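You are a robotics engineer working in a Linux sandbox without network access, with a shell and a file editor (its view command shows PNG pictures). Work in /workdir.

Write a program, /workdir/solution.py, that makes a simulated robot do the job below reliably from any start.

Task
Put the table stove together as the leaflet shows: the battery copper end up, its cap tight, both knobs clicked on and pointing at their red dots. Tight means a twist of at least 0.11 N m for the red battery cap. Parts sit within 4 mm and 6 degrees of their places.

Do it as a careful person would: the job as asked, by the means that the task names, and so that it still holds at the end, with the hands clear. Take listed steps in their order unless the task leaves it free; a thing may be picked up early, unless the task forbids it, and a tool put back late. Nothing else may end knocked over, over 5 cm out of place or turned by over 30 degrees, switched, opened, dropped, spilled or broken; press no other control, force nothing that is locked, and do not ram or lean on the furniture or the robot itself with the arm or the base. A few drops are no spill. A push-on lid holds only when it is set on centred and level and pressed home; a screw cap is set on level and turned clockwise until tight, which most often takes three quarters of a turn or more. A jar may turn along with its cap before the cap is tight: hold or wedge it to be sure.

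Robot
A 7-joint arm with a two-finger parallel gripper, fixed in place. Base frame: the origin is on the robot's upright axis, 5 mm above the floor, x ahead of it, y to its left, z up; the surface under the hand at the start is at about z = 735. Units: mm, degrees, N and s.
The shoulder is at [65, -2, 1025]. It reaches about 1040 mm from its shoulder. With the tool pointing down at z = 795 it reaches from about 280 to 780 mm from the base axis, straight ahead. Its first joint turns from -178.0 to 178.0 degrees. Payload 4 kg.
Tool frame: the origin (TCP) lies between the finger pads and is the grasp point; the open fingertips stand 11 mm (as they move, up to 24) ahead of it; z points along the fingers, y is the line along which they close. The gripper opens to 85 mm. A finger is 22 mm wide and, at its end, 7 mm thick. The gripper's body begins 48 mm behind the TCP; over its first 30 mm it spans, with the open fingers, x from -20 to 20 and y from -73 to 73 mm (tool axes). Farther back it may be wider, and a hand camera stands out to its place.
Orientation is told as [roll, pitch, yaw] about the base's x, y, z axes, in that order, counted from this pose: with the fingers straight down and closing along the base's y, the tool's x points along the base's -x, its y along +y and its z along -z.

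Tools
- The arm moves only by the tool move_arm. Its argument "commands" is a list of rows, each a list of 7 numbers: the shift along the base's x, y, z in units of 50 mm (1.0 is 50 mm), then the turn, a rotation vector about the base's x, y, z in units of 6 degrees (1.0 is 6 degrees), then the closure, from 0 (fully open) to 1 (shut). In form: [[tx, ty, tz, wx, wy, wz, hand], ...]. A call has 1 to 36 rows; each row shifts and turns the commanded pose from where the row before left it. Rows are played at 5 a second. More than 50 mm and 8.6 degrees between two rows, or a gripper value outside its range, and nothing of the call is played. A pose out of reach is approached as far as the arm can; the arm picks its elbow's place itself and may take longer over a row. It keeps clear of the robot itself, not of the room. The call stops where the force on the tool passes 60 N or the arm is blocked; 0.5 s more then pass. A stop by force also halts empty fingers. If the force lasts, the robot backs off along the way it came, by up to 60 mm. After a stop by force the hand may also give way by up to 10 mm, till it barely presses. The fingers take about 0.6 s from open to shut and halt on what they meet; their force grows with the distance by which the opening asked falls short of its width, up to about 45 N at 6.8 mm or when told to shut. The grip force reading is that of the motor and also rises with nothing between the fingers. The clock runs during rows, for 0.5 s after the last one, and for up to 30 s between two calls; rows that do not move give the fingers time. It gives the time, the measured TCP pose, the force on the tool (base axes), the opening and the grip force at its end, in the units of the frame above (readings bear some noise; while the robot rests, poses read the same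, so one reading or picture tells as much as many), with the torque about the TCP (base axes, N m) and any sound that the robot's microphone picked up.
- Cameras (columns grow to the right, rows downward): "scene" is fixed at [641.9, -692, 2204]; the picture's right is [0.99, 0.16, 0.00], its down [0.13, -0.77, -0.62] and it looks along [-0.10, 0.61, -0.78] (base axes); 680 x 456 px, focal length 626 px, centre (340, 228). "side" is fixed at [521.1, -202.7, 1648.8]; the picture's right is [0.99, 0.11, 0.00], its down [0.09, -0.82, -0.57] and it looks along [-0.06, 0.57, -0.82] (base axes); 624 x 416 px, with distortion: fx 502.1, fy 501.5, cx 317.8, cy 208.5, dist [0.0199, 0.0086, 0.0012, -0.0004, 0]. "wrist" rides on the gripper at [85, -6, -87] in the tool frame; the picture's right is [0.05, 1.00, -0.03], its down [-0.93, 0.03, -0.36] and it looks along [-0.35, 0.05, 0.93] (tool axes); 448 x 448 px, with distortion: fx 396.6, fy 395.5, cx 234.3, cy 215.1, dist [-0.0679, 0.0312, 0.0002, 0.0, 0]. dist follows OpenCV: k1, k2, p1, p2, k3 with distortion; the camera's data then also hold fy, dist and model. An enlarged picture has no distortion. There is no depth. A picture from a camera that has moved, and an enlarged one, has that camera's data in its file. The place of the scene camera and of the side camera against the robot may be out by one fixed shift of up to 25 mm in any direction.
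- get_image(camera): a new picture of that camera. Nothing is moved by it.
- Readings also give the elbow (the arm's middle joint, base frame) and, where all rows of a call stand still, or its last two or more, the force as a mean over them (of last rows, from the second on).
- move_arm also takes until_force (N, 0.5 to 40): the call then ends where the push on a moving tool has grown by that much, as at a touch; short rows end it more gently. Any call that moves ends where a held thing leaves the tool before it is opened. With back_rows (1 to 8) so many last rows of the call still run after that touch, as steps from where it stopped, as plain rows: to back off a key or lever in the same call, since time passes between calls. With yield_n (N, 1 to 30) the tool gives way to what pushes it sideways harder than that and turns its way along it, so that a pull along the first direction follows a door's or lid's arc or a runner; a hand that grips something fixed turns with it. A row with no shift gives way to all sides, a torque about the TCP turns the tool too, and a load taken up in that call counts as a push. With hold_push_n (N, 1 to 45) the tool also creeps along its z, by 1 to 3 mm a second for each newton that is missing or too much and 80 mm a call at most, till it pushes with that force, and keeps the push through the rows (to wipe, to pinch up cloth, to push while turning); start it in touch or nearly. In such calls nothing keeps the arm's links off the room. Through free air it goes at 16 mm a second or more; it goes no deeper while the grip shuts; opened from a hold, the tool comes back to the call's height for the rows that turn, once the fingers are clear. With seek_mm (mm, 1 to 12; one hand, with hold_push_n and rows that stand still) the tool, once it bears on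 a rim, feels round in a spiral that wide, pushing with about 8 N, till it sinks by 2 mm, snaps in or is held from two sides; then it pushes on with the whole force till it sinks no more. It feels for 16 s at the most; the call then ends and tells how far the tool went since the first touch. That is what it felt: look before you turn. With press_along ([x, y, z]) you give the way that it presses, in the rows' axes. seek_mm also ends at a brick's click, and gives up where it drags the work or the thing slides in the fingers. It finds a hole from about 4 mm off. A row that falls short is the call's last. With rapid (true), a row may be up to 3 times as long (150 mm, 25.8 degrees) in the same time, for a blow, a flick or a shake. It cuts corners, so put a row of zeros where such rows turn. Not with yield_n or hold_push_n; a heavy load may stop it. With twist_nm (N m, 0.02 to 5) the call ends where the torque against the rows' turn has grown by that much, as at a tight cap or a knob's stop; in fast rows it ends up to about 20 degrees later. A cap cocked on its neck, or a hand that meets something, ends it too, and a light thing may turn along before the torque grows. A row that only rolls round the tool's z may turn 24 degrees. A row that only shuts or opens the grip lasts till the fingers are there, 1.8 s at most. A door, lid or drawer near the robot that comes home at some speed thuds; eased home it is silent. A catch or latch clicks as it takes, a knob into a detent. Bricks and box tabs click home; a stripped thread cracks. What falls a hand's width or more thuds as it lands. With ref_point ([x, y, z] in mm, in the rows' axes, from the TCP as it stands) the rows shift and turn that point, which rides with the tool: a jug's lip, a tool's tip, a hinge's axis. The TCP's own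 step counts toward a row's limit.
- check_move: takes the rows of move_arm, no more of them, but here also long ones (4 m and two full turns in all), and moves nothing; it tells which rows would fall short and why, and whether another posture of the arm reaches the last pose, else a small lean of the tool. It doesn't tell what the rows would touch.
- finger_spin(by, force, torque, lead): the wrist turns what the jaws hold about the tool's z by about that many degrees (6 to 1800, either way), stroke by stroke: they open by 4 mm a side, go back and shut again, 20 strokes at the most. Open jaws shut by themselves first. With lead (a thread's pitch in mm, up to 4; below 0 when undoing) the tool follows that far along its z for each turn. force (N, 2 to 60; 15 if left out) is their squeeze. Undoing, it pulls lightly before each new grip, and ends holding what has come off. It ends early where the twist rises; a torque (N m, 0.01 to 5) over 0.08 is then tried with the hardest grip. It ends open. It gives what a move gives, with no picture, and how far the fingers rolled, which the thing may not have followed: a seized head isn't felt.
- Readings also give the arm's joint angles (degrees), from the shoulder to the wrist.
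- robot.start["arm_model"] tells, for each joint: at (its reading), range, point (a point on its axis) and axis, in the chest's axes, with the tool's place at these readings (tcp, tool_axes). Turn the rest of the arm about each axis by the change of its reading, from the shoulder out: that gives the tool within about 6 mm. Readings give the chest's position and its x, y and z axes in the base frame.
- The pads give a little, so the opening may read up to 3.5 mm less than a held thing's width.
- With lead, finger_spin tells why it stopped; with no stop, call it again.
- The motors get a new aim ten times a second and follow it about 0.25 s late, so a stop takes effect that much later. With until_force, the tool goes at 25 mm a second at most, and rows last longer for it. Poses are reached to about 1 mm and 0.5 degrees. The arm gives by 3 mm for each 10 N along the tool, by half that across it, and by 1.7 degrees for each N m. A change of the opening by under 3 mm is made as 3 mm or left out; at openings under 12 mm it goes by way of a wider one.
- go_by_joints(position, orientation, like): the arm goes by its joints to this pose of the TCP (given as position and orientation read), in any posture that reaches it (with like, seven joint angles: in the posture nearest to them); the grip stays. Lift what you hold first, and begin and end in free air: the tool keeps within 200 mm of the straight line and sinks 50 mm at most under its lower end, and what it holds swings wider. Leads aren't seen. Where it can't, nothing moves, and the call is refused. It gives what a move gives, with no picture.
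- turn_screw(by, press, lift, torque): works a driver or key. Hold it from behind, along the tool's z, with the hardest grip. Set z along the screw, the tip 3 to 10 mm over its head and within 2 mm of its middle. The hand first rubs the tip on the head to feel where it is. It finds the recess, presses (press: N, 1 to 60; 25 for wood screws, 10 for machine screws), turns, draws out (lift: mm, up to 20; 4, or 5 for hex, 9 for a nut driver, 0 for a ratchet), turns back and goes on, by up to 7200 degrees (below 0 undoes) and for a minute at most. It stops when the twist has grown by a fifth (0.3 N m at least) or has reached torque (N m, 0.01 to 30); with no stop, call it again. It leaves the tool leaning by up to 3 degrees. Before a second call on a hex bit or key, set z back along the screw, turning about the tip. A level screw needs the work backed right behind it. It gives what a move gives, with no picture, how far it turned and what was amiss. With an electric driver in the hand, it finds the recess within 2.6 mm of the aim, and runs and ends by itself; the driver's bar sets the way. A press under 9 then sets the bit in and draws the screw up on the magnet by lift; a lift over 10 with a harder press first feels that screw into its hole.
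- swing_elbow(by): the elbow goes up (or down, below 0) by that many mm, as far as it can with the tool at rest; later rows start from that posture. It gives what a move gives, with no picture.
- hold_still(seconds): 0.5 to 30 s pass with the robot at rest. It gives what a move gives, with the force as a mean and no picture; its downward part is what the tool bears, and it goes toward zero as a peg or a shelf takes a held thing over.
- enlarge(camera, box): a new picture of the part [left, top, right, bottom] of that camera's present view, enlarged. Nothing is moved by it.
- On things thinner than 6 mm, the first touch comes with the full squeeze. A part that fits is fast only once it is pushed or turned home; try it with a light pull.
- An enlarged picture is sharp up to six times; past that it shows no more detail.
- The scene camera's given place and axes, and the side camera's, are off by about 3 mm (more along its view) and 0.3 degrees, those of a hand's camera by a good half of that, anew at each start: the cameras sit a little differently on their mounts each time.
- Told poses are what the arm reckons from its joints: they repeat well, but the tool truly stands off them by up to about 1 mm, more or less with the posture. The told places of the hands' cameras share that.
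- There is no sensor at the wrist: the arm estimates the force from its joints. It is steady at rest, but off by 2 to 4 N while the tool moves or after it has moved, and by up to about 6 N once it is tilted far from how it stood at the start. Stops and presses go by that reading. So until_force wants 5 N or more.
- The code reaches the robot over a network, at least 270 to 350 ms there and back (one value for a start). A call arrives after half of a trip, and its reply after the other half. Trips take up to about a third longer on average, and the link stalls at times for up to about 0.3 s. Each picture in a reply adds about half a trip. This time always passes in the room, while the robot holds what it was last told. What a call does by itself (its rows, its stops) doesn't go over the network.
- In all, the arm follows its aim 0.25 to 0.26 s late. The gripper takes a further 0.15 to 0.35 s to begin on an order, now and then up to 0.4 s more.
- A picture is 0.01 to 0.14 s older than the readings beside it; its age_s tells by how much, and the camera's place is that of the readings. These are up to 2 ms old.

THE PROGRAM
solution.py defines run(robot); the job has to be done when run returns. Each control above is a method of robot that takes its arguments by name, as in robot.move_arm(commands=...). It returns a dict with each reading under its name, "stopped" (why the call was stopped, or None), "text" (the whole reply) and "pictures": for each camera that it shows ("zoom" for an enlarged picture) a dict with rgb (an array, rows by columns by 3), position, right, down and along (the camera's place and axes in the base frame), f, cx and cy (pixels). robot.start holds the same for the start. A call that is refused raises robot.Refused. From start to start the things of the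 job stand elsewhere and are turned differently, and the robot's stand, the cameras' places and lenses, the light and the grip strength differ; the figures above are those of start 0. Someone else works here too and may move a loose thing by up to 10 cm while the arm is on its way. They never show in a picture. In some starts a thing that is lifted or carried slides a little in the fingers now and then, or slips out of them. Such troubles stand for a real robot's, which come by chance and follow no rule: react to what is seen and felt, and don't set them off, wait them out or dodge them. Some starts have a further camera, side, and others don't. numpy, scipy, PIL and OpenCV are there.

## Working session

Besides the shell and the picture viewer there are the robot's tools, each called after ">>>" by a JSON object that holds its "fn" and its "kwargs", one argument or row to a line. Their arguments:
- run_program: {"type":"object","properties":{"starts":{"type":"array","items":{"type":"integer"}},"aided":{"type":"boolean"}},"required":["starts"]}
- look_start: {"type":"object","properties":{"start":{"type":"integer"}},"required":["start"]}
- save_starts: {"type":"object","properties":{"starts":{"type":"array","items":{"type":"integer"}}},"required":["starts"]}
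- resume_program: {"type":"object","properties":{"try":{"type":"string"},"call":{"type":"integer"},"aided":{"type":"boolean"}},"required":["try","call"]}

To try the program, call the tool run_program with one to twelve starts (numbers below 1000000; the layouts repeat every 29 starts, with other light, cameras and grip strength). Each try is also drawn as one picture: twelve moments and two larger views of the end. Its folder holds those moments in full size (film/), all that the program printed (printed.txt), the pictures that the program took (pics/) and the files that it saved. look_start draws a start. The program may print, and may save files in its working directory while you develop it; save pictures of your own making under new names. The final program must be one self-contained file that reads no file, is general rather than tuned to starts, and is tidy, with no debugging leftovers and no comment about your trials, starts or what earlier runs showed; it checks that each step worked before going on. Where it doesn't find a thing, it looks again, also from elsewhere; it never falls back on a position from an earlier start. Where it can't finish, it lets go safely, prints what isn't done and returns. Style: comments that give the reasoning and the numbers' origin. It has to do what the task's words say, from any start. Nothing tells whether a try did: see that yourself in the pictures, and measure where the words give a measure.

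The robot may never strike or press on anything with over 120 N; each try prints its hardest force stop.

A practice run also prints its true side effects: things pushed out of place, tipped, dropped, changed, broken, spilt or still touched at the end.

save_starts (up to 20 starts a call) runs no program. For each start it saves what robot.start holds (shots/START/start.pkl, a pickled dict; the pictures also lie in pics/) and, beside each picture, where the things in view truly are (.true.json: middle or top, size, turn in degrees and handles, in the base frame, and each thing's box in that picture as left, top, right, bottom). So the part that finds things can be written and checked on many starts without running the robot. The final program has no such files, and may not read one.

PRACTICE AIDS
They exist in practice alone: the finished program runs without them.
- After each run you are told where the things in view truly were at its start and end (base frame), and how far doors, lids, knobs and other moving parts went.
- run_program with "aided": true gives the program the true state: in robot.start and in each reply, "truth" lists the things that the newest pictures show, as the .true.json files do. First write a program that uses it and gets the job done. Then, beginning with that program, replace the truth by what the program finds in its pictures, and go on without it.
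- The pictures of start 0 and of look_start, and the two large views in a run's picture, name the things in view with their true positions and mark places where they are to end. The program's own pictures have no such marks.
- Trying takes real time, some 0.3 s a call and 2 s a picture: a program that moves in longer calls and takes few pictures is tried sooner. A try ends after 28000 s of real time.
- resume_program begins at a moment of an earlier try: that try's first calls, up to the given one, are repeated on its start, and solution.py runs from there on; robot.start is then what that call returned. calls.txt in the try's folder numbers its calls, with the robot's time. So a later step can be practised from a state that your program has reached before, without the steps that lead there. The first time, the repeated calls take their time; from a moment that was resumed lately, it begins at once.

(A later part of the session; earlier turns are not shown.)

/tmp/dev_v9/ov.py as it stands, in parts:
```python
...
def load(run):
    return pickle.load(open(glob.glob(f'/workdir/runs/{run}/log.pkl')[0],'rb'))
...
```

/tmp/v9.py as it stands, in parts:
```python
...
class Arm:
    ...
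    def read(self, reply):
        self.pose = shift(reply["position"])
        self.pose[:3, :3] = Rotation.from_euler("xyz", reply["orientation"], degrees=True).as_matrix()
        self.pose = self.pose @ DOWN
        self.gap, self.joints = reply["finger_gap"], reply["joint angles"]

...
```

>>> {"fn": "run_program", "kwargs": {
  "starts": [322,323,324,325,326,327]
}}

```text
start 322: the program ran to its end; ended at 769 s after 429 calls; force stops 0; side effects: none; picture: runs/048_start322/film.png
truly, at the start (base frame, mm): table stove middle [379.0, 328.0, 772.0], turned -56.0 degrees; drip bowl middle [83.0, 666.0, 750.0], turned -20.0 degrees; large burner head middle [143.0, 553.0, 751.0], turned -112.0 degrees; large flame ring middle [324.0, 635.0, 748.0], turned 150.0 degrees; large burner lid middle [241.0, 566.0, 749.0], turned 34.0 degrees; iron pot stand middle [211.0, 670.0, 770.0], turned 24.0 degrees; drip bowl middle [594.0, -3.0, 750.0], turned 167.0 degrees; small burner head middle [746.0, 240.0, 741.0], turned -73.0 degrees; small flame ring middle [535.0, 96.0, 748.0], turned -176.0 degrees; small burner lid middle [573.0, 165.0, 749.0], turned 31.0 degrees; iron pot stand middle [729.0, 116.0, 770.0], turned -125.0 degrees; battery middle [462.0, 6.0, 766.0], turned -77.0 degrees; stove knob middle [81.0, 449.0, 755.0], turned 177.0 degrees; stove knob middle [433.0, 91.0, 755.0], turned -9.0 degrees; red battery cap middle [518.0, -56.0, 753.0], turned -138.0 degrees; grey draining board middle [605.0, 91.0, 737.0], turned -50.0 degrees
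truly, at the end (base frame, mm): table stove middle [379.0, 328.0, 772.0], turned -56.0 degrees; drip bowl middle [362.0, 405.0, 798.0], turned -44.0 degrees; large burner head middle [361.0, 405.0, 809.0], turned -138.0 degrees; large flame ring middle [361.0, 405.0, 819.0], turned 124.0 degrees; large burner lid middle [361.0, 404.0, 826.0], turned 8.0 degrees; iron pot stand middle [361.0, 405.0, 818.0], turned 34.0 degrees; drip bowl middle [444.0, 283.0, 798.0], turned -160.0 degrees; small burner head middle [444.0, 283.0, 809.0], turned -70.0 degrees; small flame ring middle [445.0, 283.0, 819.0], turned -141.0 degrees; small burner lid middle [445.0, 283.0, 826.0], turned 36.0 degrees; iron pot stand middle [444.0, 283.0, 818.0], turned -56.0 degrees; battery middle [385.0, 188.0, 786.0], turned -46.0 degrees; stove knob middle [286.0, 318.0, 804.0], turned -56.0 degrees; stove knob middle [336.0, 245.0, 804.0], turned -56.0 degrees; red battery cap middle [385.0, 188.0, 803.0], turned -1.0 degrees; grey draining board middle [605.0, 91.0, 737.0], turned -50.0 degrees
The battery cap is tight at 0.50 N m.
The stove is put together.

start 323: the program ran to its end; ended at 771 s after 419 calls; force stops 0; side effects: none; picture: runs/048_start323/film.png
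truly, at the start (base frame, mm): table stove middle [398.0, 263.0, 773.0], turned -59.0 degrees; drip bowl middle [185.0, 608.0, 750.0], turned -39.0 degrees; large burner head middle [490.0, 533.0, 743.0], turned 4.0 degrees; large flame ring middle [353.0, 492.0, 749.0], turned 130.0 degrees; large burner lid middle [268.0, 451.0, 750.0], turned 35.0 degrees; iron pot stand middle [381.0, 645.0, 771.0], turned -141.0 degrees; drip bowl middle [670.0, -85.0, 750.0], turned -139.0 degrees; small burner head middle [696.0, 246.0, 743.0], turned 98.0 degrees; small flame ring middle [628.0, 67.0, 749.0], turned 127.0 degrees; small burner lid middle [550.0, 69.0, 750.0], turned -177.0 degrees; iron pot stand middle [782.0, 100.0, 769.0], turned 42.0 degrees; battery middle [594.0, 1.0, 767.0], turned 122.0 degrees; stove knob middle [177.0, 405.0, 755.0], turned 83.0 degrees; stove knob middle [594.0, -86.0, 755.0], turned 136.0 degrees; red battery cap middle [482.0, 16.0, 754.0], turned 134.0 degrees; green draining board middle [274.0, 544.0, 739.0], turned -63.0 degrees
truly, at the end (base frame, mm): table stove middle [398.0, 263.0, 773.0], turned -59.0 degrees; drip bowl middle [384.0, 340.0, 799.0], turned -68.0 degrees; large burner head middle [385.0, 341.0, 810.0], turned 3.0 degrees; large flame ring middle [385.0, 341.0, 820.0], turned 130.0 degrees; large burner lid middle [386.0, 341.0, 827.0], turned 5.0 degrees; iron pot stand middle [384.0, 339.0, 819.0], turned -149.0 degrees; drip bowl middle [459.0, 214.0, 799.0], turned -81.0 degrees; small burner head middle [460.0, 214.0, 810.0], turned 100.0 degrees; small flame ring middle [461.0, 214.0, 820.0], turned 160.0 degrees; small burner lid middle [460.0, 215.0, 827.0], turned -146.0 degrees; iron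 pot stand middle [459.0, 215.0, 819.0], turned 31.0 degrees; battery middle [395.0, 125.0, 787.0], turned 151.0 degrees; stove knob middle [306.0, 260.0, 805.0], turned -59.0 degrees; stove knob middle [351.0, 184.0, 805.0], turned -59.0 degrees; red battery cap middle [395.0, 125.0, 804.0], turned 71.0 degrees; grey draining board middle [634.0, 9.0, 739.0], turned -61.0 degrees
The battery cap is tight at 0.42 N m.
The stove is put together.

start 324: the program ran to its end; ended at 768 s after 419 calls; force stops 0; side effects: none; picture: runs/048_start324/film.png
truly, at the start (base frame, mm): table stove middle [427.0, 429.0, 782.0], turned -38.0 degrees; drip bowl middle [96.0, 665.0, 758.0], turned 48.0 degrees; large burner head middle [184.0, 533.0, 760.0], turned 84.0 degrees; large flame ring middle [262.0, 580.0, 757.0], turned 110.0 degrees; large burner lid middle [357.0, 664.0, 758.0], turned -156.0 degrees; iron pot stand middle [271.0, 794.0, 776.0], turned 24.0 degrees; drip bowl middle [694.0, 117.0, 758.0], turned 4.0 degrees; small burner head middle [776.0, 410.0, 750.0], turned -151.0 degrees; small flame ring middle [550.0, 263.0, 757.0], turned -156.0 degrees; small burner lid middle [651.0, 292.0, 758.0], turned -131.0 degrees; iron pot stand middle [853.0, 298.0, 777.0], turned -49.0 degrees; battery middle [538.0, 115.0, 776.0], turned 87.0 degrees; stove knob middle [170.0, 408.0, 759.0], turned 73.0 degrees; stove knob middle [490.0, 188.0, 763.0], turned -136.0 degrees; red battery cap middle [595.0, 81.0, 762.0], turned 16.0 degrees; grey draining board middle [673.0, 214.0, 746.0], turned -47.0 degrees
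truly, at the end (base frame, mm): table stove middle [427.0, 429.0, 782.0], turned -38.0 degrees; drip bowl middle [386.0, 499.0, 809.0], turned 10.0 degrees; large burner head middle [385.0, 500.0, 821.0], turned 74.0 degrees; large flame ring middle [386.0, 501.0, 831.0], turned 102.0 degrees; large burner lid middle [386.0, 502.0, 838.0], turned -164.0 degrees; iron pot stand middle [386.0, 499.0, 830.0], turned -38.0 degrees; drip bowl middle [505.0, 405.0, 809.0], turned 25.0 degrees; small burner head middle [505.0, 405.0, 821.0], turned -158.0 degrees; small flame ring middle [506.0, 405.0, 831.0], turned -134.0 degrees; small burner lid middle [506.0, 405.0, 838.0], turned -103.0 degrees; iron pot stand middle [505.0, 406.0, 830.0], turned -38.0 degrees; battery middle [477.0, 292.0, 797.0], turned 110.0 degrees; stove knob middle [338.0, 390.0, 815.0], turned -38.0 degrees; stove knob middle [411.0, 333.0, 815.0], turned -38.0 degrees; red battery cap middle [476.0, 292.0, 814.0], turned 54.0 degrees; table stove leaflet middle [588.0, 712.0, 865.0], turned -32.0 degrees
small burner head: the small burner head is no longer where it was
The battery cap is tight at 0.32 N m.
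The stove is put together.

start 325: the program ran to its end; ended at 766 s after 428 calls; force stops 0; side effects: none; picture: runs/048_start325/film.png
truly, at the start (base frame, mm): table stove middle [584.0, 292.0, 781.0], turned 25.0 degrees; drip bowl middle [210.0, 517.0, 756.0], turned -152.0 degrees; large burner head middle [551.0, 541.0, 758.0], turned -2.0 degrees; large flame ring middle [323.0, 410.0, 755.0], turned 137.0 degrees; large burner lid middle [441.0, 498.0, 756.0], turned 68.0 degrees; iron pot stand middle [443.0, 640.0, 778.0], turned -150.0 degrees; drip bowl middle [750.0, -50.0, 756.0], turned -105.0 degrees; small burner head middle [849.0, 161.0, 758.0], turned -9.0 degrees; small flame ring middle [769.0, 87.0, 755.0], turned 38.0 degrees; small burner lid middle [690.0, 80.0, 756.0], turned 56.0 degrees; iron pot stand middle [933.0, 25.0, 778.0], turned 90.0 degrees; battery middle [635.0, -32.0, 774.0], turned -76.0 degrees; stove knob middle [687.0, -123.0, 762.0], turned -72.0 degrees; stove knob middle [598.0, 62.0, 762.0], turned 54.0 degrees; red battery cap middle [330.0, 338.0, 760.0], turned 41.0 degrees; green draining board middle [375.0, 523.0, 744.0], turned -51.0 degrees
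truly, at the end (base frame, mm): table stove middle [584.0, 292.0, 781.0], turned 25.0 degrees; drip bowl middle [502.0, 287.0, 808.0], turned 174.0 degrees; large burner head middle [502.0, 286.0, 820.0], turned -7.0 degrees; large flame ring middle [503.0, 286.0, 831.0], turned 101.0 degrees; large burner lid middle [503.0, 287.0, 838.0], turned 62.0 degrees; iron pot stand middle [503.0, 287.0, 830.0], turned -156.0 degrees; drip bowl middle [643.0, 351.0, 808.0], turned -103.0 degrees; small burner head middle [643.0, 351.0, 820.0], turned 16.0 degrees; small flame ring middle [643.0, 352.0, 831.0], turned 62.0 degrees; small burner lid middle [644.0, 353.0, 838.0], turned 76.0 degrees; iron pot stand middle [643.0, 351.0, 830.0], turned 115.0 degrees; battery middle [729.0, 274.0, 796.0], turned -51.0 degrees; stove knob middle [662.0, 234.0, 814.0], turned 24.0 degrees; stove knob middle [578.0, 195.0, 814.0], turned 25.0 degrees; red battery cap middle [729.0, 273.0, 814.0], turned -15.0 degrees; table stove leaflet middle [858.0, 434.0, 871.0], turned -50.0 degrees
drip bowl: the arm stopped in row 1: the held thing left the tool; the commanded pose is now the measured one
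The battery cap is tight at 0.14 N m.
The stove is put together.

start 326: the program ran to its end; ended at 779 s after 420 calls; force stops 0; side effects: none; picture: runs/048_start326/film.png
truly, at the start (base frame, mm): table stove middle [503.0, 445.0, 779.0], turned -131.0 degrees; drip bowl middle [71.0, 545.0, 757.0], turned 39.0 degrees; large burner head middle [380.0, 565.0, 757.0], turned -132.0 degrees; large flame ring middle [211.0, 513.0, 756.0], turned 97.0 degrees; large burner lid middle [254.0, 461.0, 757.0], turned -151.0 degrees; iron pot stand middle [282.0, 744.0, 777.0], turned 105.0 degrees; drip bowl middle [718.0, 151.0, 757.0], turned -29.0 degrees; small burner head middle [680.0, 319.0, 759.0], turned -115.0 degrees; small flame ring middle [637.0, 239.0, 756.0], turned -103.0 degrees; small burner lid middle [686.0, 49.0, 757.0], turned -52.0 degrees; iron pot stand middle [825.0, 252.0, 777.0], turned -175.0 degrees; battery middle [644.0, 180.0, 774.0], turned 85.0 degrees; stove knob middle [212.0, 390.0, 762.0], turned -125.0 degrees; stove knob middle [546.0, 128.0, 762.0], turned 116.0 degrees; red battery cap middle [616.0, 75.0, 761.0], turned 124.0 degrees; green draining board middle [225.0, 591.0, 745.0], turned -41.0 degrees
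truly, at the end (base frame, mm): table stove middle [503.0, 445.0, 779.0], turned -131.0 degrees; drip bowl middle [477.0, 371.0, 804.0], turned 0.0 degrees; large burner head middle [572.0, 482.0, 816.0], turned -116.0 degrees; large flame ring middle [572.0, 482.0, 825.0], turned 57.0 degrees; large burner lid middle [572.0, 482.0, 832.0], turned -162.0 degrees; iron pot stand middle [478.0, 371.0, 824.0], turned 49.0 degrees; drip bowl middle [572.0, 483.0, 804.0], turned -10.0 degrees; small burner head middle [477.0, 372.0, 816.0], turned -93.0 degrees; small flame ring middle [477.0, 373.0, 825.0], turned -89.0 degrees; small burner lid middle [478.0, 372.0, 832.0], turned -3.0 degrees; iron pot stand middle [571.0, 483.0, 824.0], turned -130.0 degrees; battery middle [372.0, 406.0, 793.0], turned 139.0 degrees; stove knob middle [471.0, 530.0, 810.0], turned -131.0 degrees; stove knob middle [414.0, 465.0, 810.0], turned -131.0 degrees; red battery cap middle [372.0, 405.0, 810.0], turned -79.0 degrees; grey draining board middle [684.0, 206.0, 745.0], turned -33.0 degrees
small burner head: the arm stopped in row 4: the held thing left the tool; the commanded pose is now the measured one
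The battery cap is tight at 0.40 N m.
The stove is put together.

start 327: the program ran to its end; ended at 883 s after 489 calls; force stops 0; side effects: none; picture: runs/048_start327/film.png
truly, at the start (base frame, mm): table stove middle [493.0, 182.0, 780.0], turned 16.0 degrees; drip bowl middle [204.0, 487.0, 756.0], turned -6.0 degrees; large burner head middle [486.0, 482.0, 756.0], turned -88.0 degrees; large flame ring middle [300.0, 375.0, 755.0], turned 18.0 degrees; large burner lid middle [397.0, 406.0, 756.0], turned 118.0 degrees; iron pot stand middle [351.0, 519.0, 777.0], turned -173.0 degrees; drip bowl middle [702.0, -187.0, 756.0], turned -110.0 degrees; small burner head middle [735.0, 69.0, 758.0], turned 145.0 degrees; small flame ring middle [677.0, -33.0, 755.0], turned -132.0 degrees; small burner lid middle [583.0, -101.0, 756.0], turned -83.0 degrees; iron pot stand middle [851.0, -97.0, 777.0], turned -6.0 degrees; battery middle [565.0, -193.0, 764.0], turned 50.0 degrees; stove knob middle [235.0, 316.0, 761.0], turned -168.0 degrees; stove knob middle [520.0, -93.0, 761.0], turned -120.0 degrees; red battery cap middle [623.0, -189.0, 759.0], turned -108.0 degrees
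truly, at the end (base frame, mm): table stove middle [493.0, 182.0, 780.0], turned 16.0 degrees; drip bowl middle [410.0, 188.0, 808.0], turned -77.0 degrees; large burner head middle [410.0, 188.0, 820.0], turned -131.0 degrees; large flame ring middle [410.0, 188.0, 830.0], turned -21.0 degrees; large burner lid middle [410.0, 188.0, 837.0], turned 104.0 degrees; iron pot stand middle [410.0, 188.0, 829.0], turned -163.0 degrees; drip bowl middle [558.0, 233.0, 808.0], turned -65.0 degrees; small burner head middle [559.0, 233.0, 820.0], turned 162.0 degrees; small flame ring middle [559.0, 233.0, 830.0], turned -116.0 degrees; small burner lid middle [560.0, 233.0, 837.0], turned -37.0 degrees; iron pot stand middle [557.0, 233.0, 829.0], turned 16.0 degrees; battery middle [634.0, 144.0, 795.0], turned 100.0 degrees; stove knob middle [562.0, 113.0, 814.0], turned 17.0 degrees; stove knob middle [472.0, 87.0, 814.0], turned 16.0 degrees; red battery cap middle [634.0, 143.0, 813.0], turned -137.0 degrees; table stove leaflet middle [833.0, 359.0, 868.0], turned -42.0 degrees
battery: the battery wasn't found
The battery cap is tight at 0.65 N m.
The stove is put together.
```

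```bash
cd /workdir/dev && python3 - <<'EOF'
import pickle,re
for r,end in (('047_start3',-72),('046_start3',-147),('047_start9',-141),('046_start9',115),('046_start18',130),('047_start22',113),('046_start7',86),('045_start0',-154)):
    L=pickle.load(open(f'/workdir/runs/{r}/log.pkl','rb'))
    txt=open(f'/workdir/runs/{r}/printed.txt').read()
    vs=[int(v) for v in re.findall(r'v(\d+) screw_tight',txt)]
    print(r,[[x['yaw'] for x in L['views'][v]['truth'] if x['name']=='red battery cap'][0] for v in vs],'end',end,re.findall(r"isn't tight|tight at [\d.]+",txt))
EOF
```

```text
047_start3 [178.0, 88.0, -2.0, -93.0, 177.0, 85.0, -6.0, -97.0, 173.0, 82.0, -9.0, -100.0, 170.0, 79.0, -12.0, -64.0, -66.0, -66.0] end -72 ['tight at 0.14']
046_start3 [69.0, -23.0, -114.0, 155.0, 63.0, -26.0, -118.0, 151.0, 61.0, -29.0, -119.0, 151.0, 61.0, -30.0, -120.0, -144.0, -141.0, -142.0] end -147 ['tight at 0.15']
047_start9 [50.0, -40.0, -129.0, 141.0, 51.0, -39.0, -128.0, 142.0, 52.0, -38.0, -127.0, 143.0, 54.0, -36.0, -124.0, -130.0, -132.0, -135.0] end -141 ['tight at 0.35']
046_start9 [-55.0, -145.0, 125.0, 35.0, -54.0, -144.0, 127.0, 38.0, -52.0, -141.0, 129.0, 40.0, -50.0, -140.0, 133.0, 127.0, 123.0] end 115 ['tight at 0.27']
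046_start18 [-44.0, -134.0, 136.0, 46.0, -44.0, -134.0, 136.0, 47.0, -44.0, -134.0, 136.0, 46.0, -44.0, -134.0, 142.0, 141.0, 139.0] end 130 ['tight at 0.32']
047_start22 [23.0, -68.0, -159.0, 108.0, 18.0, -73.0, -163.0, 106.0, 16.0, -74.0, -164.0, 114.0, 117.0, 117.0] end 113 ['tight at 0.26']
046_start7 [-13.0, -103.0, 168.0, 79.0, -10.0, -100.0, 172.0, 82.0, -7.0, -97.0, 174.0, 97.0, 97.0, 95.0, 91.0, 91.0, 91.0, 90.0] end 86 ["isn't tight", 'tight at 0.39']
045_start0 [141.0, 51.0, -39.0, -128.0, 142.0, 53.0, -37.0, -126.0, 144.0, 55.0, -36.0, -122.0, -131.0, -143.0, -147.0, -151.0, -150.0, -152.0] end -154 ["isn't tight", 'tight at 0.34']
```

View /workdir/runs/048_start325/film.png

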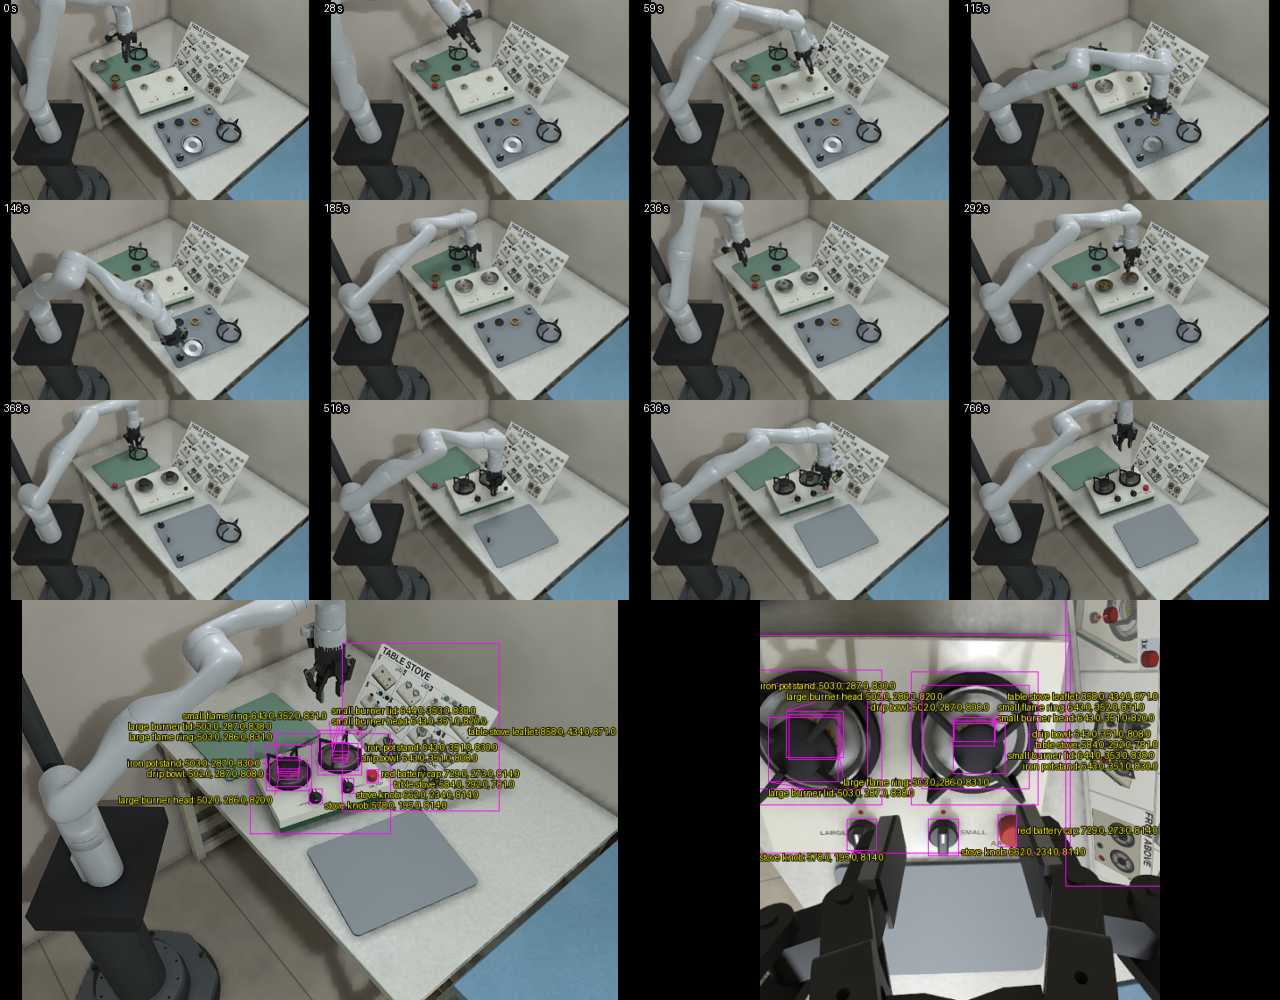

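>>> {"fn": "run_program", "kwargs": {
  "starts": [328,329,330,331,332,333,334,335]
}}

```text
start 328: the program ran to its end; ended at 851 s after 433 calls; force stops 0; side effects: none; picture: runs/049_start328/film.png
truly, at the start (base frame, mm): table stove middle [404.0, 426.0, 790.0], turned -39.0 degrees; drip bowl middle [35.0, 667.0, 767.0], turned 95.0 degrees; large burner head middle [390.0, 705.0, 758.0], turned 63.0 degrees; large flame ring middle [151.0, 533.0, 766.0], turned -46.0 degrees; large burner lid middle [269.0, 585.0, 767.0], turned 109.0 degrees; iron pot stand middle [293.0, 795.0, 784.0], turned 21.0 degrees; drip bowl middle [708.0, 111.0, 767.0], turned -66.0 degrees; small burner head middle [663.0, 492.0, 758.0], turned 89.0 degrees; small flame ring middle [656.0, 299.0, 766.0], turned -48.0 degrees; small burner lid middle [696.0, 241.0, 767.0], turned 19.0 degrees; iron pot stand middle [793.0, 358.0, 788.0], turned 63.0 degrees; battery middle [523.0, 142.0, 773.0], turned -133.0 degrees; stove knob middle [147.0, 455.0, 772.0], turned -83.0 degrees; stove knob middle [507.0, 229.0, 772.0], turned 104.0 degrees; red battery cap middle [602.0, 78.0, 760.0], turned -133.0 degrees; grey draining board middle [669.0, 249.0, 754.0], turned -41.0 degrees
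truly, at the end (base frame, mm): table stove middle [404.0, 426.0, 790.0], turned -39.0 degrees; drip bowl middle [363.0, 497.0, 817.0], turned 58.0 degrees; large burner head middle [362.0, 497.0, 829.0], turned 52.0 degrees; large flame ring middle [362.0, 498.0, 839.0], turned -55.0 degrees; large burner lid middle [363.0, 498.0, 846.0], turned 100.0 degrees; iron pot stand middle [364.0, 498.0, 838.0], turned -39.0 degrees; drip bowl middle [481.0, 401.0, 817.0], turned -46.0 degrees; small burner head middle [482.0, 400.0, 829.0], turned 81.0 degrees; small flame ring middle [483.0, 400.0, 839.0], turned -27.0 degrees; small burner lid middle [483.0, 401.0, 846.0], turned 46.0 degrees; iron pot stand middle [481.0, 402.0, 838.0], turned 51.0 degrees; battery middle [451.0, 289.0, 805.0], turned -113.0 degrees; stove knob middle [314.0, 389.0, 823.0], turned -39.0 degrees; stove knob middle [386.0, 331.0, 823.0], turned -39.0 degrees; red battery cap middle [450.0, 289.0, 823.0], turned 48.0 degrees; grey draining board middle [669.0, 249.0, 754.0], turned -41.0 degrees
pot stand: the pot stand is no longer where it was
The battery cap is tight at 0.36 N m.
The stove is put together.

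start 329: the program ran to its end; ended at 743 s after 409 calls; force stops 0; side effects: none; picture: runs/049_start329/film.png
truly, at the start (base frame, mm): table stove middle [521.0, 390.0, 772.0], turned 137.0 degrees; drip bowl middle [54.0, 562.0, 745.0], turned 83.0 degrees; large burner head middle [363.0, 639.0, 752.0], turned -143.0 degrees; large flame ring middle [292.0, 555.0, 749.0], turned 121.0 degrees; large burner lid middle [261.0, 465.0, 750.0], turned 82.0 degrees; iron pot stand middle [268.0, 683.0, 770.0], turned -4.0 degrees; drip bowl middle [685.0, 102.0, 750.0], turned 25.0 degrees; small burner head middle [739.0, 327.0, 752.0], turned 111.0 degrees; small flame ring middle [653.0, 201.0, 749.0], turned 85.0 degrees; small burner lid middle [600.0, 137.0, 750.0], turned -83.0 degrees; iron pot stand middle [875.0, 148.0, 769.0], turned 90.0 degrees; battery middle [542.0, 54.0, 767.0], turned 7.0 degrees; stove knob middle [223.0, 350.0, 755.0], turned 100.0 degrees; stove knob middle [512.0, 107.0, 755.0], turned -28.0 degrees; red battery cap middle [598.0, -5.0, 753.0], turned -171.0 degrees; grey draining board middle [696.0, 124.0, 738.0], turned -49.0 degrees
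truly, at the end (base frame, mm): table stove middle [522.0, 390.0, 772.0], turned 137.0 degrees; drip bowl middle [448.0, 420.0, 798.0], turned 40.0 degrees; large burner head middle [557.0, 319.0, 810.0], turned 175.0 degrees; large flame ring middle [557.0, 320.0, 820.0], turned 78.0 degrees; large burner lid middle [557.0, 320.0, 826.0], turned 39.0 degrees; iron pot stand middle [448.0, 420.0, 819.0], turned -43.0 degrees; drip bowl middle [557.0, 319.0, 798.0], turned 40.0 degrees; small burner head middle [449.0, 420.0, 810.0], turned 127.0 degrees; small flame ring middle [448.0, 420.0, 820.0], turned 102.0 degrees; small burner lid middle [448.0, 420.0, 826.0], turned -40.0 degrees; iron pot stand middle [557.0, 320.0, 819.0], turned 137.0 degrees; battery middle [485.0, 526.0, 786.0], turned 48.0 degrees; stove knob middle [545.0, 480.0, 804.0], turned 137.0 degrees; stove knob middle [610.0, 420.0, 804.0], turned 137.0 degrees; red battery cap middle [485.0, 525.0, 803.0], turned 35.0 degrees; table stove leaflet middle [681.0, 620.0, 861.0], turned -46.0 degrees
The battery cap is tight at 0.16 N m.
The stove is put together.

start 330: the program ran to its end; ended at 790 s after 428 calls; force stops 0; side effects: none; picture: runs/049_start330/film.png
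truly, at the start (base frame, mm): table stove middle [432.0, 418.0, 778.0], turned 140.0 degrees; drip bowl middle [78.0, 561.0, 755.0], turned -88.0 degrees; large burner head middle [369.0, 756.0, 747.0], turned -94.0 degrees; large flame ring middle [174.0, 516.0, 754.0], turned 32.0 degrees; large burner lid middle [253.0, 630.0, 755.0], turned 92.0 degrees; iron pot stand middle [211.0, 744.0, 775.0], turned 115.0 degrees; drip bowl middle [643.0, 124.0, 755.0], turned -78.0 degrees; small burner head middle [673.0, 362.0, 757.0], turned 68.0 degrees; small flame ring middle [625.0, 263.0, 754.0], turned -67.0 degrees; small burner lid middle [557.0, 252.0, 755.0], turned -167.0 degrees; iron pot stand middle [784.0, 251.0, 775.0], turned -49.0 degrees; battery middle [564.0, 110.0, 772.0], turned 43.0 degrees; stove knob middle [130.0, 465.0, 760.0], turned -119.0 degrees; stove knob middle [471.0, 177.0, 760.0], turned -109.0 degrees; red battery cap middle [569.0, 40.0, 754.0], turned 5.0 degrees; grey draining board middle [653.0, 201.0, 743.0], turned -42.0 degrees
truly, at the end (base frame, mm): table stove middle [432.0, 418.0, 778.0], turned 140.0 degrees; drip bowl middle [357.0, 442.0, 804.0], turned -97.0 degrees; large burner head middle [472.0, 349.0, 815.0], turned -101.0 degrees; large flame ring middle [472.0, 349.0, 825.0], turned -7.0 degrees; large burner lid middle [473.0, 349.0, 832.0], turned 51.0 degrees; iron pot stand middle [357.0, 444.0, 824.0], turned 51.0 degrees; drip bowl middle [471.0, 349.0, 804.0], turned -58.0 degrees; small burner head middle [358.0, 443.0, 815.0], turned 88.0 degrees; small flame ring middle [358.0, 444.0, 825.0], turned -46.0 degrees; small burner lid middle [359.0, 445.0, 832.0], turned -147.0 degrees;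 iron pot stand middle [470.0, 349.0, 824.0], turned -40.0 degrees; battery middle [389.0, 550.0, 792.0], turned 92.0 degrees; stove knob middle [450.0, 509.0, 810.0], turned 141.0 degrees; stove knob middle [519.0, 453.0, 810.0], turned 140.0 degrees; red battery cap middle [388.0, 550.0, 809.0], turned 115.0 degrees; green draining board middle [183.0, 642.0, 743.0], turned -44.0 degrees
battery cap: the battery cap isn't tight
The battery cap is tight at 0.33 N m.
The stove is put together.

start 331: the program ran to its end; ended at 810 s after 435 calls; force stops 0; side effects: none; picture: runs/049_start331/film.png
truly, at the start (base frame, mm): table stove middle [481.0, 297.0, 790.0], turned -47.0 degrees; drip bowl middle [112.0, 522.0, 765.0], turned 145.0 degrees; large burner head middle [478.0, 564.0, 763.0], turned -55.0 degrees; large flame ring middle [326.0, 483.0, 764.0], turned 124.0 degrees; large burner lid middle [261.0, 425.0, 765.0], turned 67.0 degrees; iron pot stand middle [345.0, 660.0, 786.0], turned -169.0 degrees; drip bowl middle [648.0, -71.0, 765.0], turned -119.0 degrees; small burner head middle [738.0, 134.0, 767.0], turned 140.0 degrees; small flame ring middle [646.0, 72.0, 764.0], turned 52.0 degrees; small burner lid middle [579.0, -129.0, 765.0], turned 75.0 degrees; iron pot stand middle [784.0, 32.0, 786.0], turned -161.0 degrees; battery middle [596.0, 2.0, 783.0], turned 65.0 degrees; stove knob middle [176.0, 361.0, 767.0], turned -35.0 degrees; stove knob middle [488.0, -12.0, 770.0], turned 159.0 degrees; red battery cap middle [522.0, -93.0, 764.0], turned 90.0 degrees; grey draining board middle [651.0, 33.0, 753.0], turned -53.0 degrees
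truly, at the end (base frame, mm): table stove middle [481.0, 297.0, 790.0], turned -47.0 degrees; drip bowl middle [451.0, 373.0, 817.0], turned 128.0 degrees; large burner head middle [451.0, 373.0, 829.0], turned -41.0 degrees; large flame ring middle [452.0, 373.0, 839.0], turned 107.0 degrees; large burner lid middle [452.0, 374.0, 846.0], turned 47.0 degrees; iron pot stand middle [451.0, 373.0, 838.0], turned 133.0 degrees; drip bowl middle [555.0, 261.0, 817.0], turned -77.0 degrees; small burner head middle [555.0, 261.0, 829.0], turned 151.0 degrees; small flame ring middle [556.0, 260.0, 839.0], turned 65.0 degrees; small burner lid middle [556.0, 261.0, 846.0], turned 117.0 degrees; iron pot stand middle [556.0, 262.0, 838.0], turned -48.0 degrees; battery middle [509.0, 154.0, 805.0], turned 83.0 degrees; stove knob middle [388.0, 273.0, 823.0], turned -47.0 degrees; stove knob middle [450.0, 206.0, 823.0], turned -47.0 degrees; red battery cap middle [508.0, 154.0, 822.0], turned -88.0 degrees; table stove leaflet middle [715.0, 497.0, 879.0], turned -52.0 degrees
pot stand: the pot stand has slipped in the fingers
The battery cap is tight at 0.42 N m.
The stove is put together.

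start 332: the program ran to its end; ended at 773 s after 425 calls; force stops 0; side effects: none; picture: runs/049_start332/film.png
truly, at the start (base frame, mm): table stove middle [526.0, 257.0, 790.0], turned -139.0 degrees; drip bowl middle [179.0, 463.0, 766.0], turned 94.0 degrees; large burner head middle [509.0, 590.0, 758.0], turned -10.0 degrees; large flame ring middle [303.0, 381.0, 765.0], turned 38.0 degrees; large burner lid middle [385.0, 401.0, 766.0], turned 101.0 degrees; iron pot stand middle [342.0, 579.0, 787.0], turned 118.0 degrees; drip bowl middle [768.0, -107.0, 766.0], turned -40.0 degrees; small burner head middle [771.0, 134.0, 768.0], turned 49.0 degrees; small flame ring middle [606.0, 12.0, 765.0], turned -50.0 degrees; small burner lid middle [631.0, 88.0, 766.0], turned 145.0 degrees; iron pot stand middle [890.0, 56.0, 784.0], turned 129.0 degrees; battery middle [628.0, -76.0, 783.0], turned -120.0 degrees; stove knob middle [639.0, -137.0, 771.0], turned -165.0 degrees; stove knob middle [535.0, -52.0, 768.0], turned -119.0 degrees; red battery cap middle [278.0, 328.0, 769.0], turned 86.0 degrees; grey draining board middle [704.0, 3.0, 754.0], turned -53.0 degrees
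truly, at the end (base frame, mm): table stove middle [526.0, 257.0, 790.0], turned -139.0 degrees; drip bowl middle [487.0, 186.0, 816.0], turned 45.0 degrees; large burner head middle [603.0, 285.0, 828.0], turned -30.0 degrees; large flame ring middle [604.0, 285.0, 838.0], turned 19.0 degrees; large burner lid middle [604.0, 285.0, 845.0], turned 82.0 degrees; iron pot stand middle [487.0, 186.0, 837.0], turned 41.0 degrees; drip bowl middle [603.0, 286.0, 816.0], turned 2.0 degrees; small burner head middle [488.0, 185.0, 828.0], turned 60.0 degrees; small flame ring middle [488.0, 185.0, 838.0], turned -39.0 degrees; small burner lid middle [489.0, 185.0, 845.0], turned 156.0 degrees; iron pot stand middle [602.0, 286.0, 837.0], turned 131.0 degrees; battery middle [384.0, 236.0, 804.0], turned -79.0 degrees; stove knob middle [437.0, 291.0, 822.0], turned -139.0 degrees; stove knob middle [506.0, 351.0, 822.0], turned -139.0 degrees; red battery cap middle [384.0, 235.0, 822.0], turned -149.0 degrees; grey draining board middle [704.0, 3.0, 754.0], turned -53.0 degrees
The battery cap is tight at 0.34 N m.
The stove is put together.

start 333: the program ran to its end; ended at 954 s after 527 calls; force stops 0; side effects: none; picture: runs/049_start333/film.png
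truly, at the start (base frame, mm): table stove middle [446.0, 359.0, 780.0], turned -44.0 degrees; drip bowl middle [76.0, 545.0, 756.0], turned -81.0 degrees; large burner head middle [427.0, 629.0, 758.0], turned -130.0 degrees; large flame ring middle [330.0, 544.0, 755.0], turned -175.0 degrees; large burner lid middle [247.0, 519.0, 756.0], turned 66.0 degrees; iron pot stand middle [284.0, 790.0, 774.0], turned -167.0 degrees; drip bowl middle [696.0, 72.0, 756.0], turned 171.0 degrees; small burner head middle [700.0, 381.0, 753.0], turned 145.0 degrees; small flame ring middle [630.0, 250.0, 755.0], turned -160.0 degrees; small burner lid middle [587.0, 146.0, 756.0], turned -151.0 degrees; iron pot stand middle [808.0, 189.0, 778.0], turned -89.0 degrees; battery middle [645.0, 137.0, 774.0], turned -152.0 degrees; stove knob middle [143.0, 417.0, 762.0], turned 99.0 degrees; stove knob middle [655.0, -10.0, 762.0], turned -108.0 degrees; red battery cap middle [529.0, 61.0, 760.0], turned 137.0 degrees; green draining board middle [215.0, 581.0, 744.0], turned -40.0 degrees
truly, at the end (base frame, mm): table stove middle [446.0, 359.0, 780.0], turned -44.0 degrees; drip bowl middle [523.0, 326.0, 807.0], turned -36.0 degrees; large burner head middle [412.0, 433.0, 819.0], turned -154.0 degrees; large flame ring middle [412.0, 433.0, 829.0], turned 172.0 degrees; large burner lid middle [413.0, 433.0, 836.0], turned 57.0 degrees; iron pot stand middle [412.0, 435.0, 828.0], turned 136.0 degrees; drip bowl middle [411.0, 434.0, 807.0], turned -142.0 degrees; small burner head middle [522.0, 327.0, 819.0], turned 130.0 degrees; small flame ring middle [523.0, 327.0, 829.0], turned -143.0 degrees; small burner lid middle [523.0, 327.0, 836.0], turned -134.0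 degrees; iron pot stand middle [524.0, 327.0, 828.0], turned -44.0 degrees; battery middle [482.0, 219.0, 795.0], turned -148.0 degrees; stove knob middle [355.0, 330.0, 813.0], turned -44.0 degrees; stove knob middle [421.0, 266.0, 813.0], turned -44.0 degrees; red battery cap middle [482.0, 219.0, 813.0], turned -142.0 degrees; grey draining board middle [684.0, 138.0, 744.0], turned -45.0 degrees
drip bowl: the arm stopped in row 6: the held thing left the tool; the commanded pose is now the measured one
drip bowl: the drip bowl wasn't found
large burner head: the arm stopped in row 4: the held thing left the tool; the commanded pose is now the measured one
large burner head: the large burner head is no longer where it was
The battery cap is tight at 0.31 N m.
The stove is put together.

start 334: the program ran to its end; ended at 902 s after 499 calls; force stops 0; side effects: none; picture: runs/049_start334/film.png
truly, at the start (base frame, mm): table stove middle [236.0, 450.0, 775.0], turned -121.0 degrees; drip bowl middle [-152.0, 517.0, 750.0], turned 75.0 degrees; large burner head middle [162.0, 668.0, 752.0], turned 155.0 degrees; large flame ring middle [66.0, 577.0, 749.0], turned 8.0 degrees; large burner lid middle [-4.0, 548.0, 750.0], turned 38.0 degrees; iron pot stand middle [26.0, 730.0, 772.0], turned -10.0 degrees; drip bowl middle [634.0, 200.0, 749.0], turned 101.0 degrees; small burner head middle [537.0, 498.0, 743.0], turned -8.0 degrees; small flame ring middle [491.0, 305.0, 749.0], turned -38.0 degrees; small burner lid middle [430.0, 365.0, 750.0], turned -172.0 degrees; iron pot stand middle [632.0, 390.0, 772.0], turned -128.0 degrees; battery middle [474.0, 187.0, 768.0], turned -12.0 degrees; stove knob middle [10.0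, 391.0, 751.0], turned 120.0 degrees; stove knob middle [363.0, 269.0, 755.0], turned 151.0 degrees; red battery cap middle [498.0, 122.0, 754.0], turned -94.0 degrees
truly, at the end (base frame, mm): table stove middle [236.0, 450.0, 775.0], turned -121.0 degrees; drip bowl middle [222.0, 368.0, 802.0], turned 15.0 degrees; large burner head middle [301.0, 500.0, 814.0], turned 124.0 degrees; large flame ring middle [301.0, 499.0, 824.0], turned -23.0 degrees; large burner lid middle [301.0, 499.0, 831.0], turned 9.0 degrees; iron pot stand middle [222.0, 368.0, 823.0], turned -31.0 degrees; drip bowl middle [302.0, 501.0, 802.0], turned 159.0 degrees; small burner head middle [222.0, 369.0, 814.0], turned 21.0 degrees; small flame ring middle [223.0, 369.0, 824.0], turned -9.0 degrees; small burner lid middle [222.0, 370.0, 831.0], turned -142.0 degrees; iron pot stand middle [301.0, 501.0, 823.0], turned -121.0 degrees; battery middle [107.0, 385.0, 789.0], turned 44.0 degrees; stove knob middle [187.0, 533.0, 808.0], turned -121.0 degrees; stove knob middle [140.0, 454.0, 808.0], turned -121.0 degrees; red battery cap middle [107.0, 384.0, 807.0], turned 85.0 degrees; grey draining board middle [518.0, 279.0, 738.0], turned -31.0 degrees
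large burner head: the large burner head wasn't found
large burner lid: the arm stopped in row 2: the held thing left the tool; the commanded pose is now the measured one
The battery cap is tight at 0.41 N m.
The stove is put together.

start 335: the program ran to its end; ended at 815 s after 436 calls; force stops 0; side effects: none; picture: runs/049_start335/film.png
truly, at the start (base frame, mm): table stove middle [509.0, 403.0, 791.0], turned 37.0 degrees; drip bowl middle [182.0, 632.0, 766.0], turned -146.0 degrees; large burner head middle [365.0, 603.0, 768.0], turned 65.0 degrees; large flame ring middle [301.0, 530.0, 765.0], turned 144.0 degrees; large burner lid middle [450.0, 631.0, 766.0], turned -9.0 degrees; iron pot stand middle [336.0, 726.0, 788.0], turned 33.0 degrees; drip bowl middle [698.0, 32.0, 766.0], turned 101.0 degrees; small burner head middle [715.0, 278.0, 768.0], turned 43.0 degrees; small flame ring middle [606.0, 52.0, 765.0], turned -31.0 degrees; small burner lid middle [615.0, -39.0, 766.0], turned -16.0 degrees; iron pot stand middle [844.0, 165.0, 788.0], turned 46.0 degrees; battery middle [534.0, 105.0, 784.0], turned -13.0 degrees; stove knob middle [243.0, 438.0, 772.0], turned 15.0 degrees; stove knob middle [654.0, 122.0, 772.0], turned 33.0 degrees; red battery cap middle [496.0, 131.0, 770.0], turned 14.0 degrees; grey draining board middle [682.0, 126.0, 754.0], turned -56.0 degrees
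truly, at the end (base frame, mm): table stove middle [509.0, 403.0, 791.0], turned 37.0 degrees; drip bowl middle [430.0, 379.0, 818.0], turned 162.0 degrees; large burner head middle [429.0, 379.0, 830.0], turned 41.0 degrees; large flame ring middle [429.0, 378.0, 841.0], turned 127.0 degrees; large burner lid middle [429.0, 379.0, 848.0], turned -31.0 degrees; iron pot stand middle [430.0, 380.0, 840.0], turned 37.0 degrees; drip bowl middle [553.0, 474.0, 818.0], turned 137.0 degrees; small burner head middle [553.0, 474.0, 830.0], turned 50.0 degrees; small flame ring middle [554.0, 474.0, 841.0], turned 6.0 degrees; small burner lid middle [553.0, 475.0, 848.0], turned 21.0 degrees; iron pot stand middle [553.0, 475.0, 840.0], turned 38.0 degrees; battery middle [655.0, 416.0, 806.0], turned 28.0 degrees; stove knob middle [598.0, 363.0, 824.0], turned 37.0 degrees; stove knob middle [524.0, 306.0, 824.0], turned 37.0 degrees; red battery cap middle [655.0, 416.0, 824.0], turned 47.0 degrees; table stove leaflet middle [702.0, 675.0, 876.0], turned -61.0 degrees
large flame ring: the fingers missed the large flame ring
large flame ring: the arm stopped in row 4: the held thing left the tool; the commanded pose is now the measured one
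The battery cap is tight at 0.33 N m.
The stove is put together.
```

```bash
cd /workdir && md5sum solution.py && wc -l solution.py && python -c "import ast;ast.parse(open('solution.py').read());print('parses')" && grep -n "open(\|truth\|imwrite\|pickle" solution.py | head -20
```

```text
b47c0de7fab6f321ec79ca82f7d93317  solution.py
1738 solution.py
parses
```

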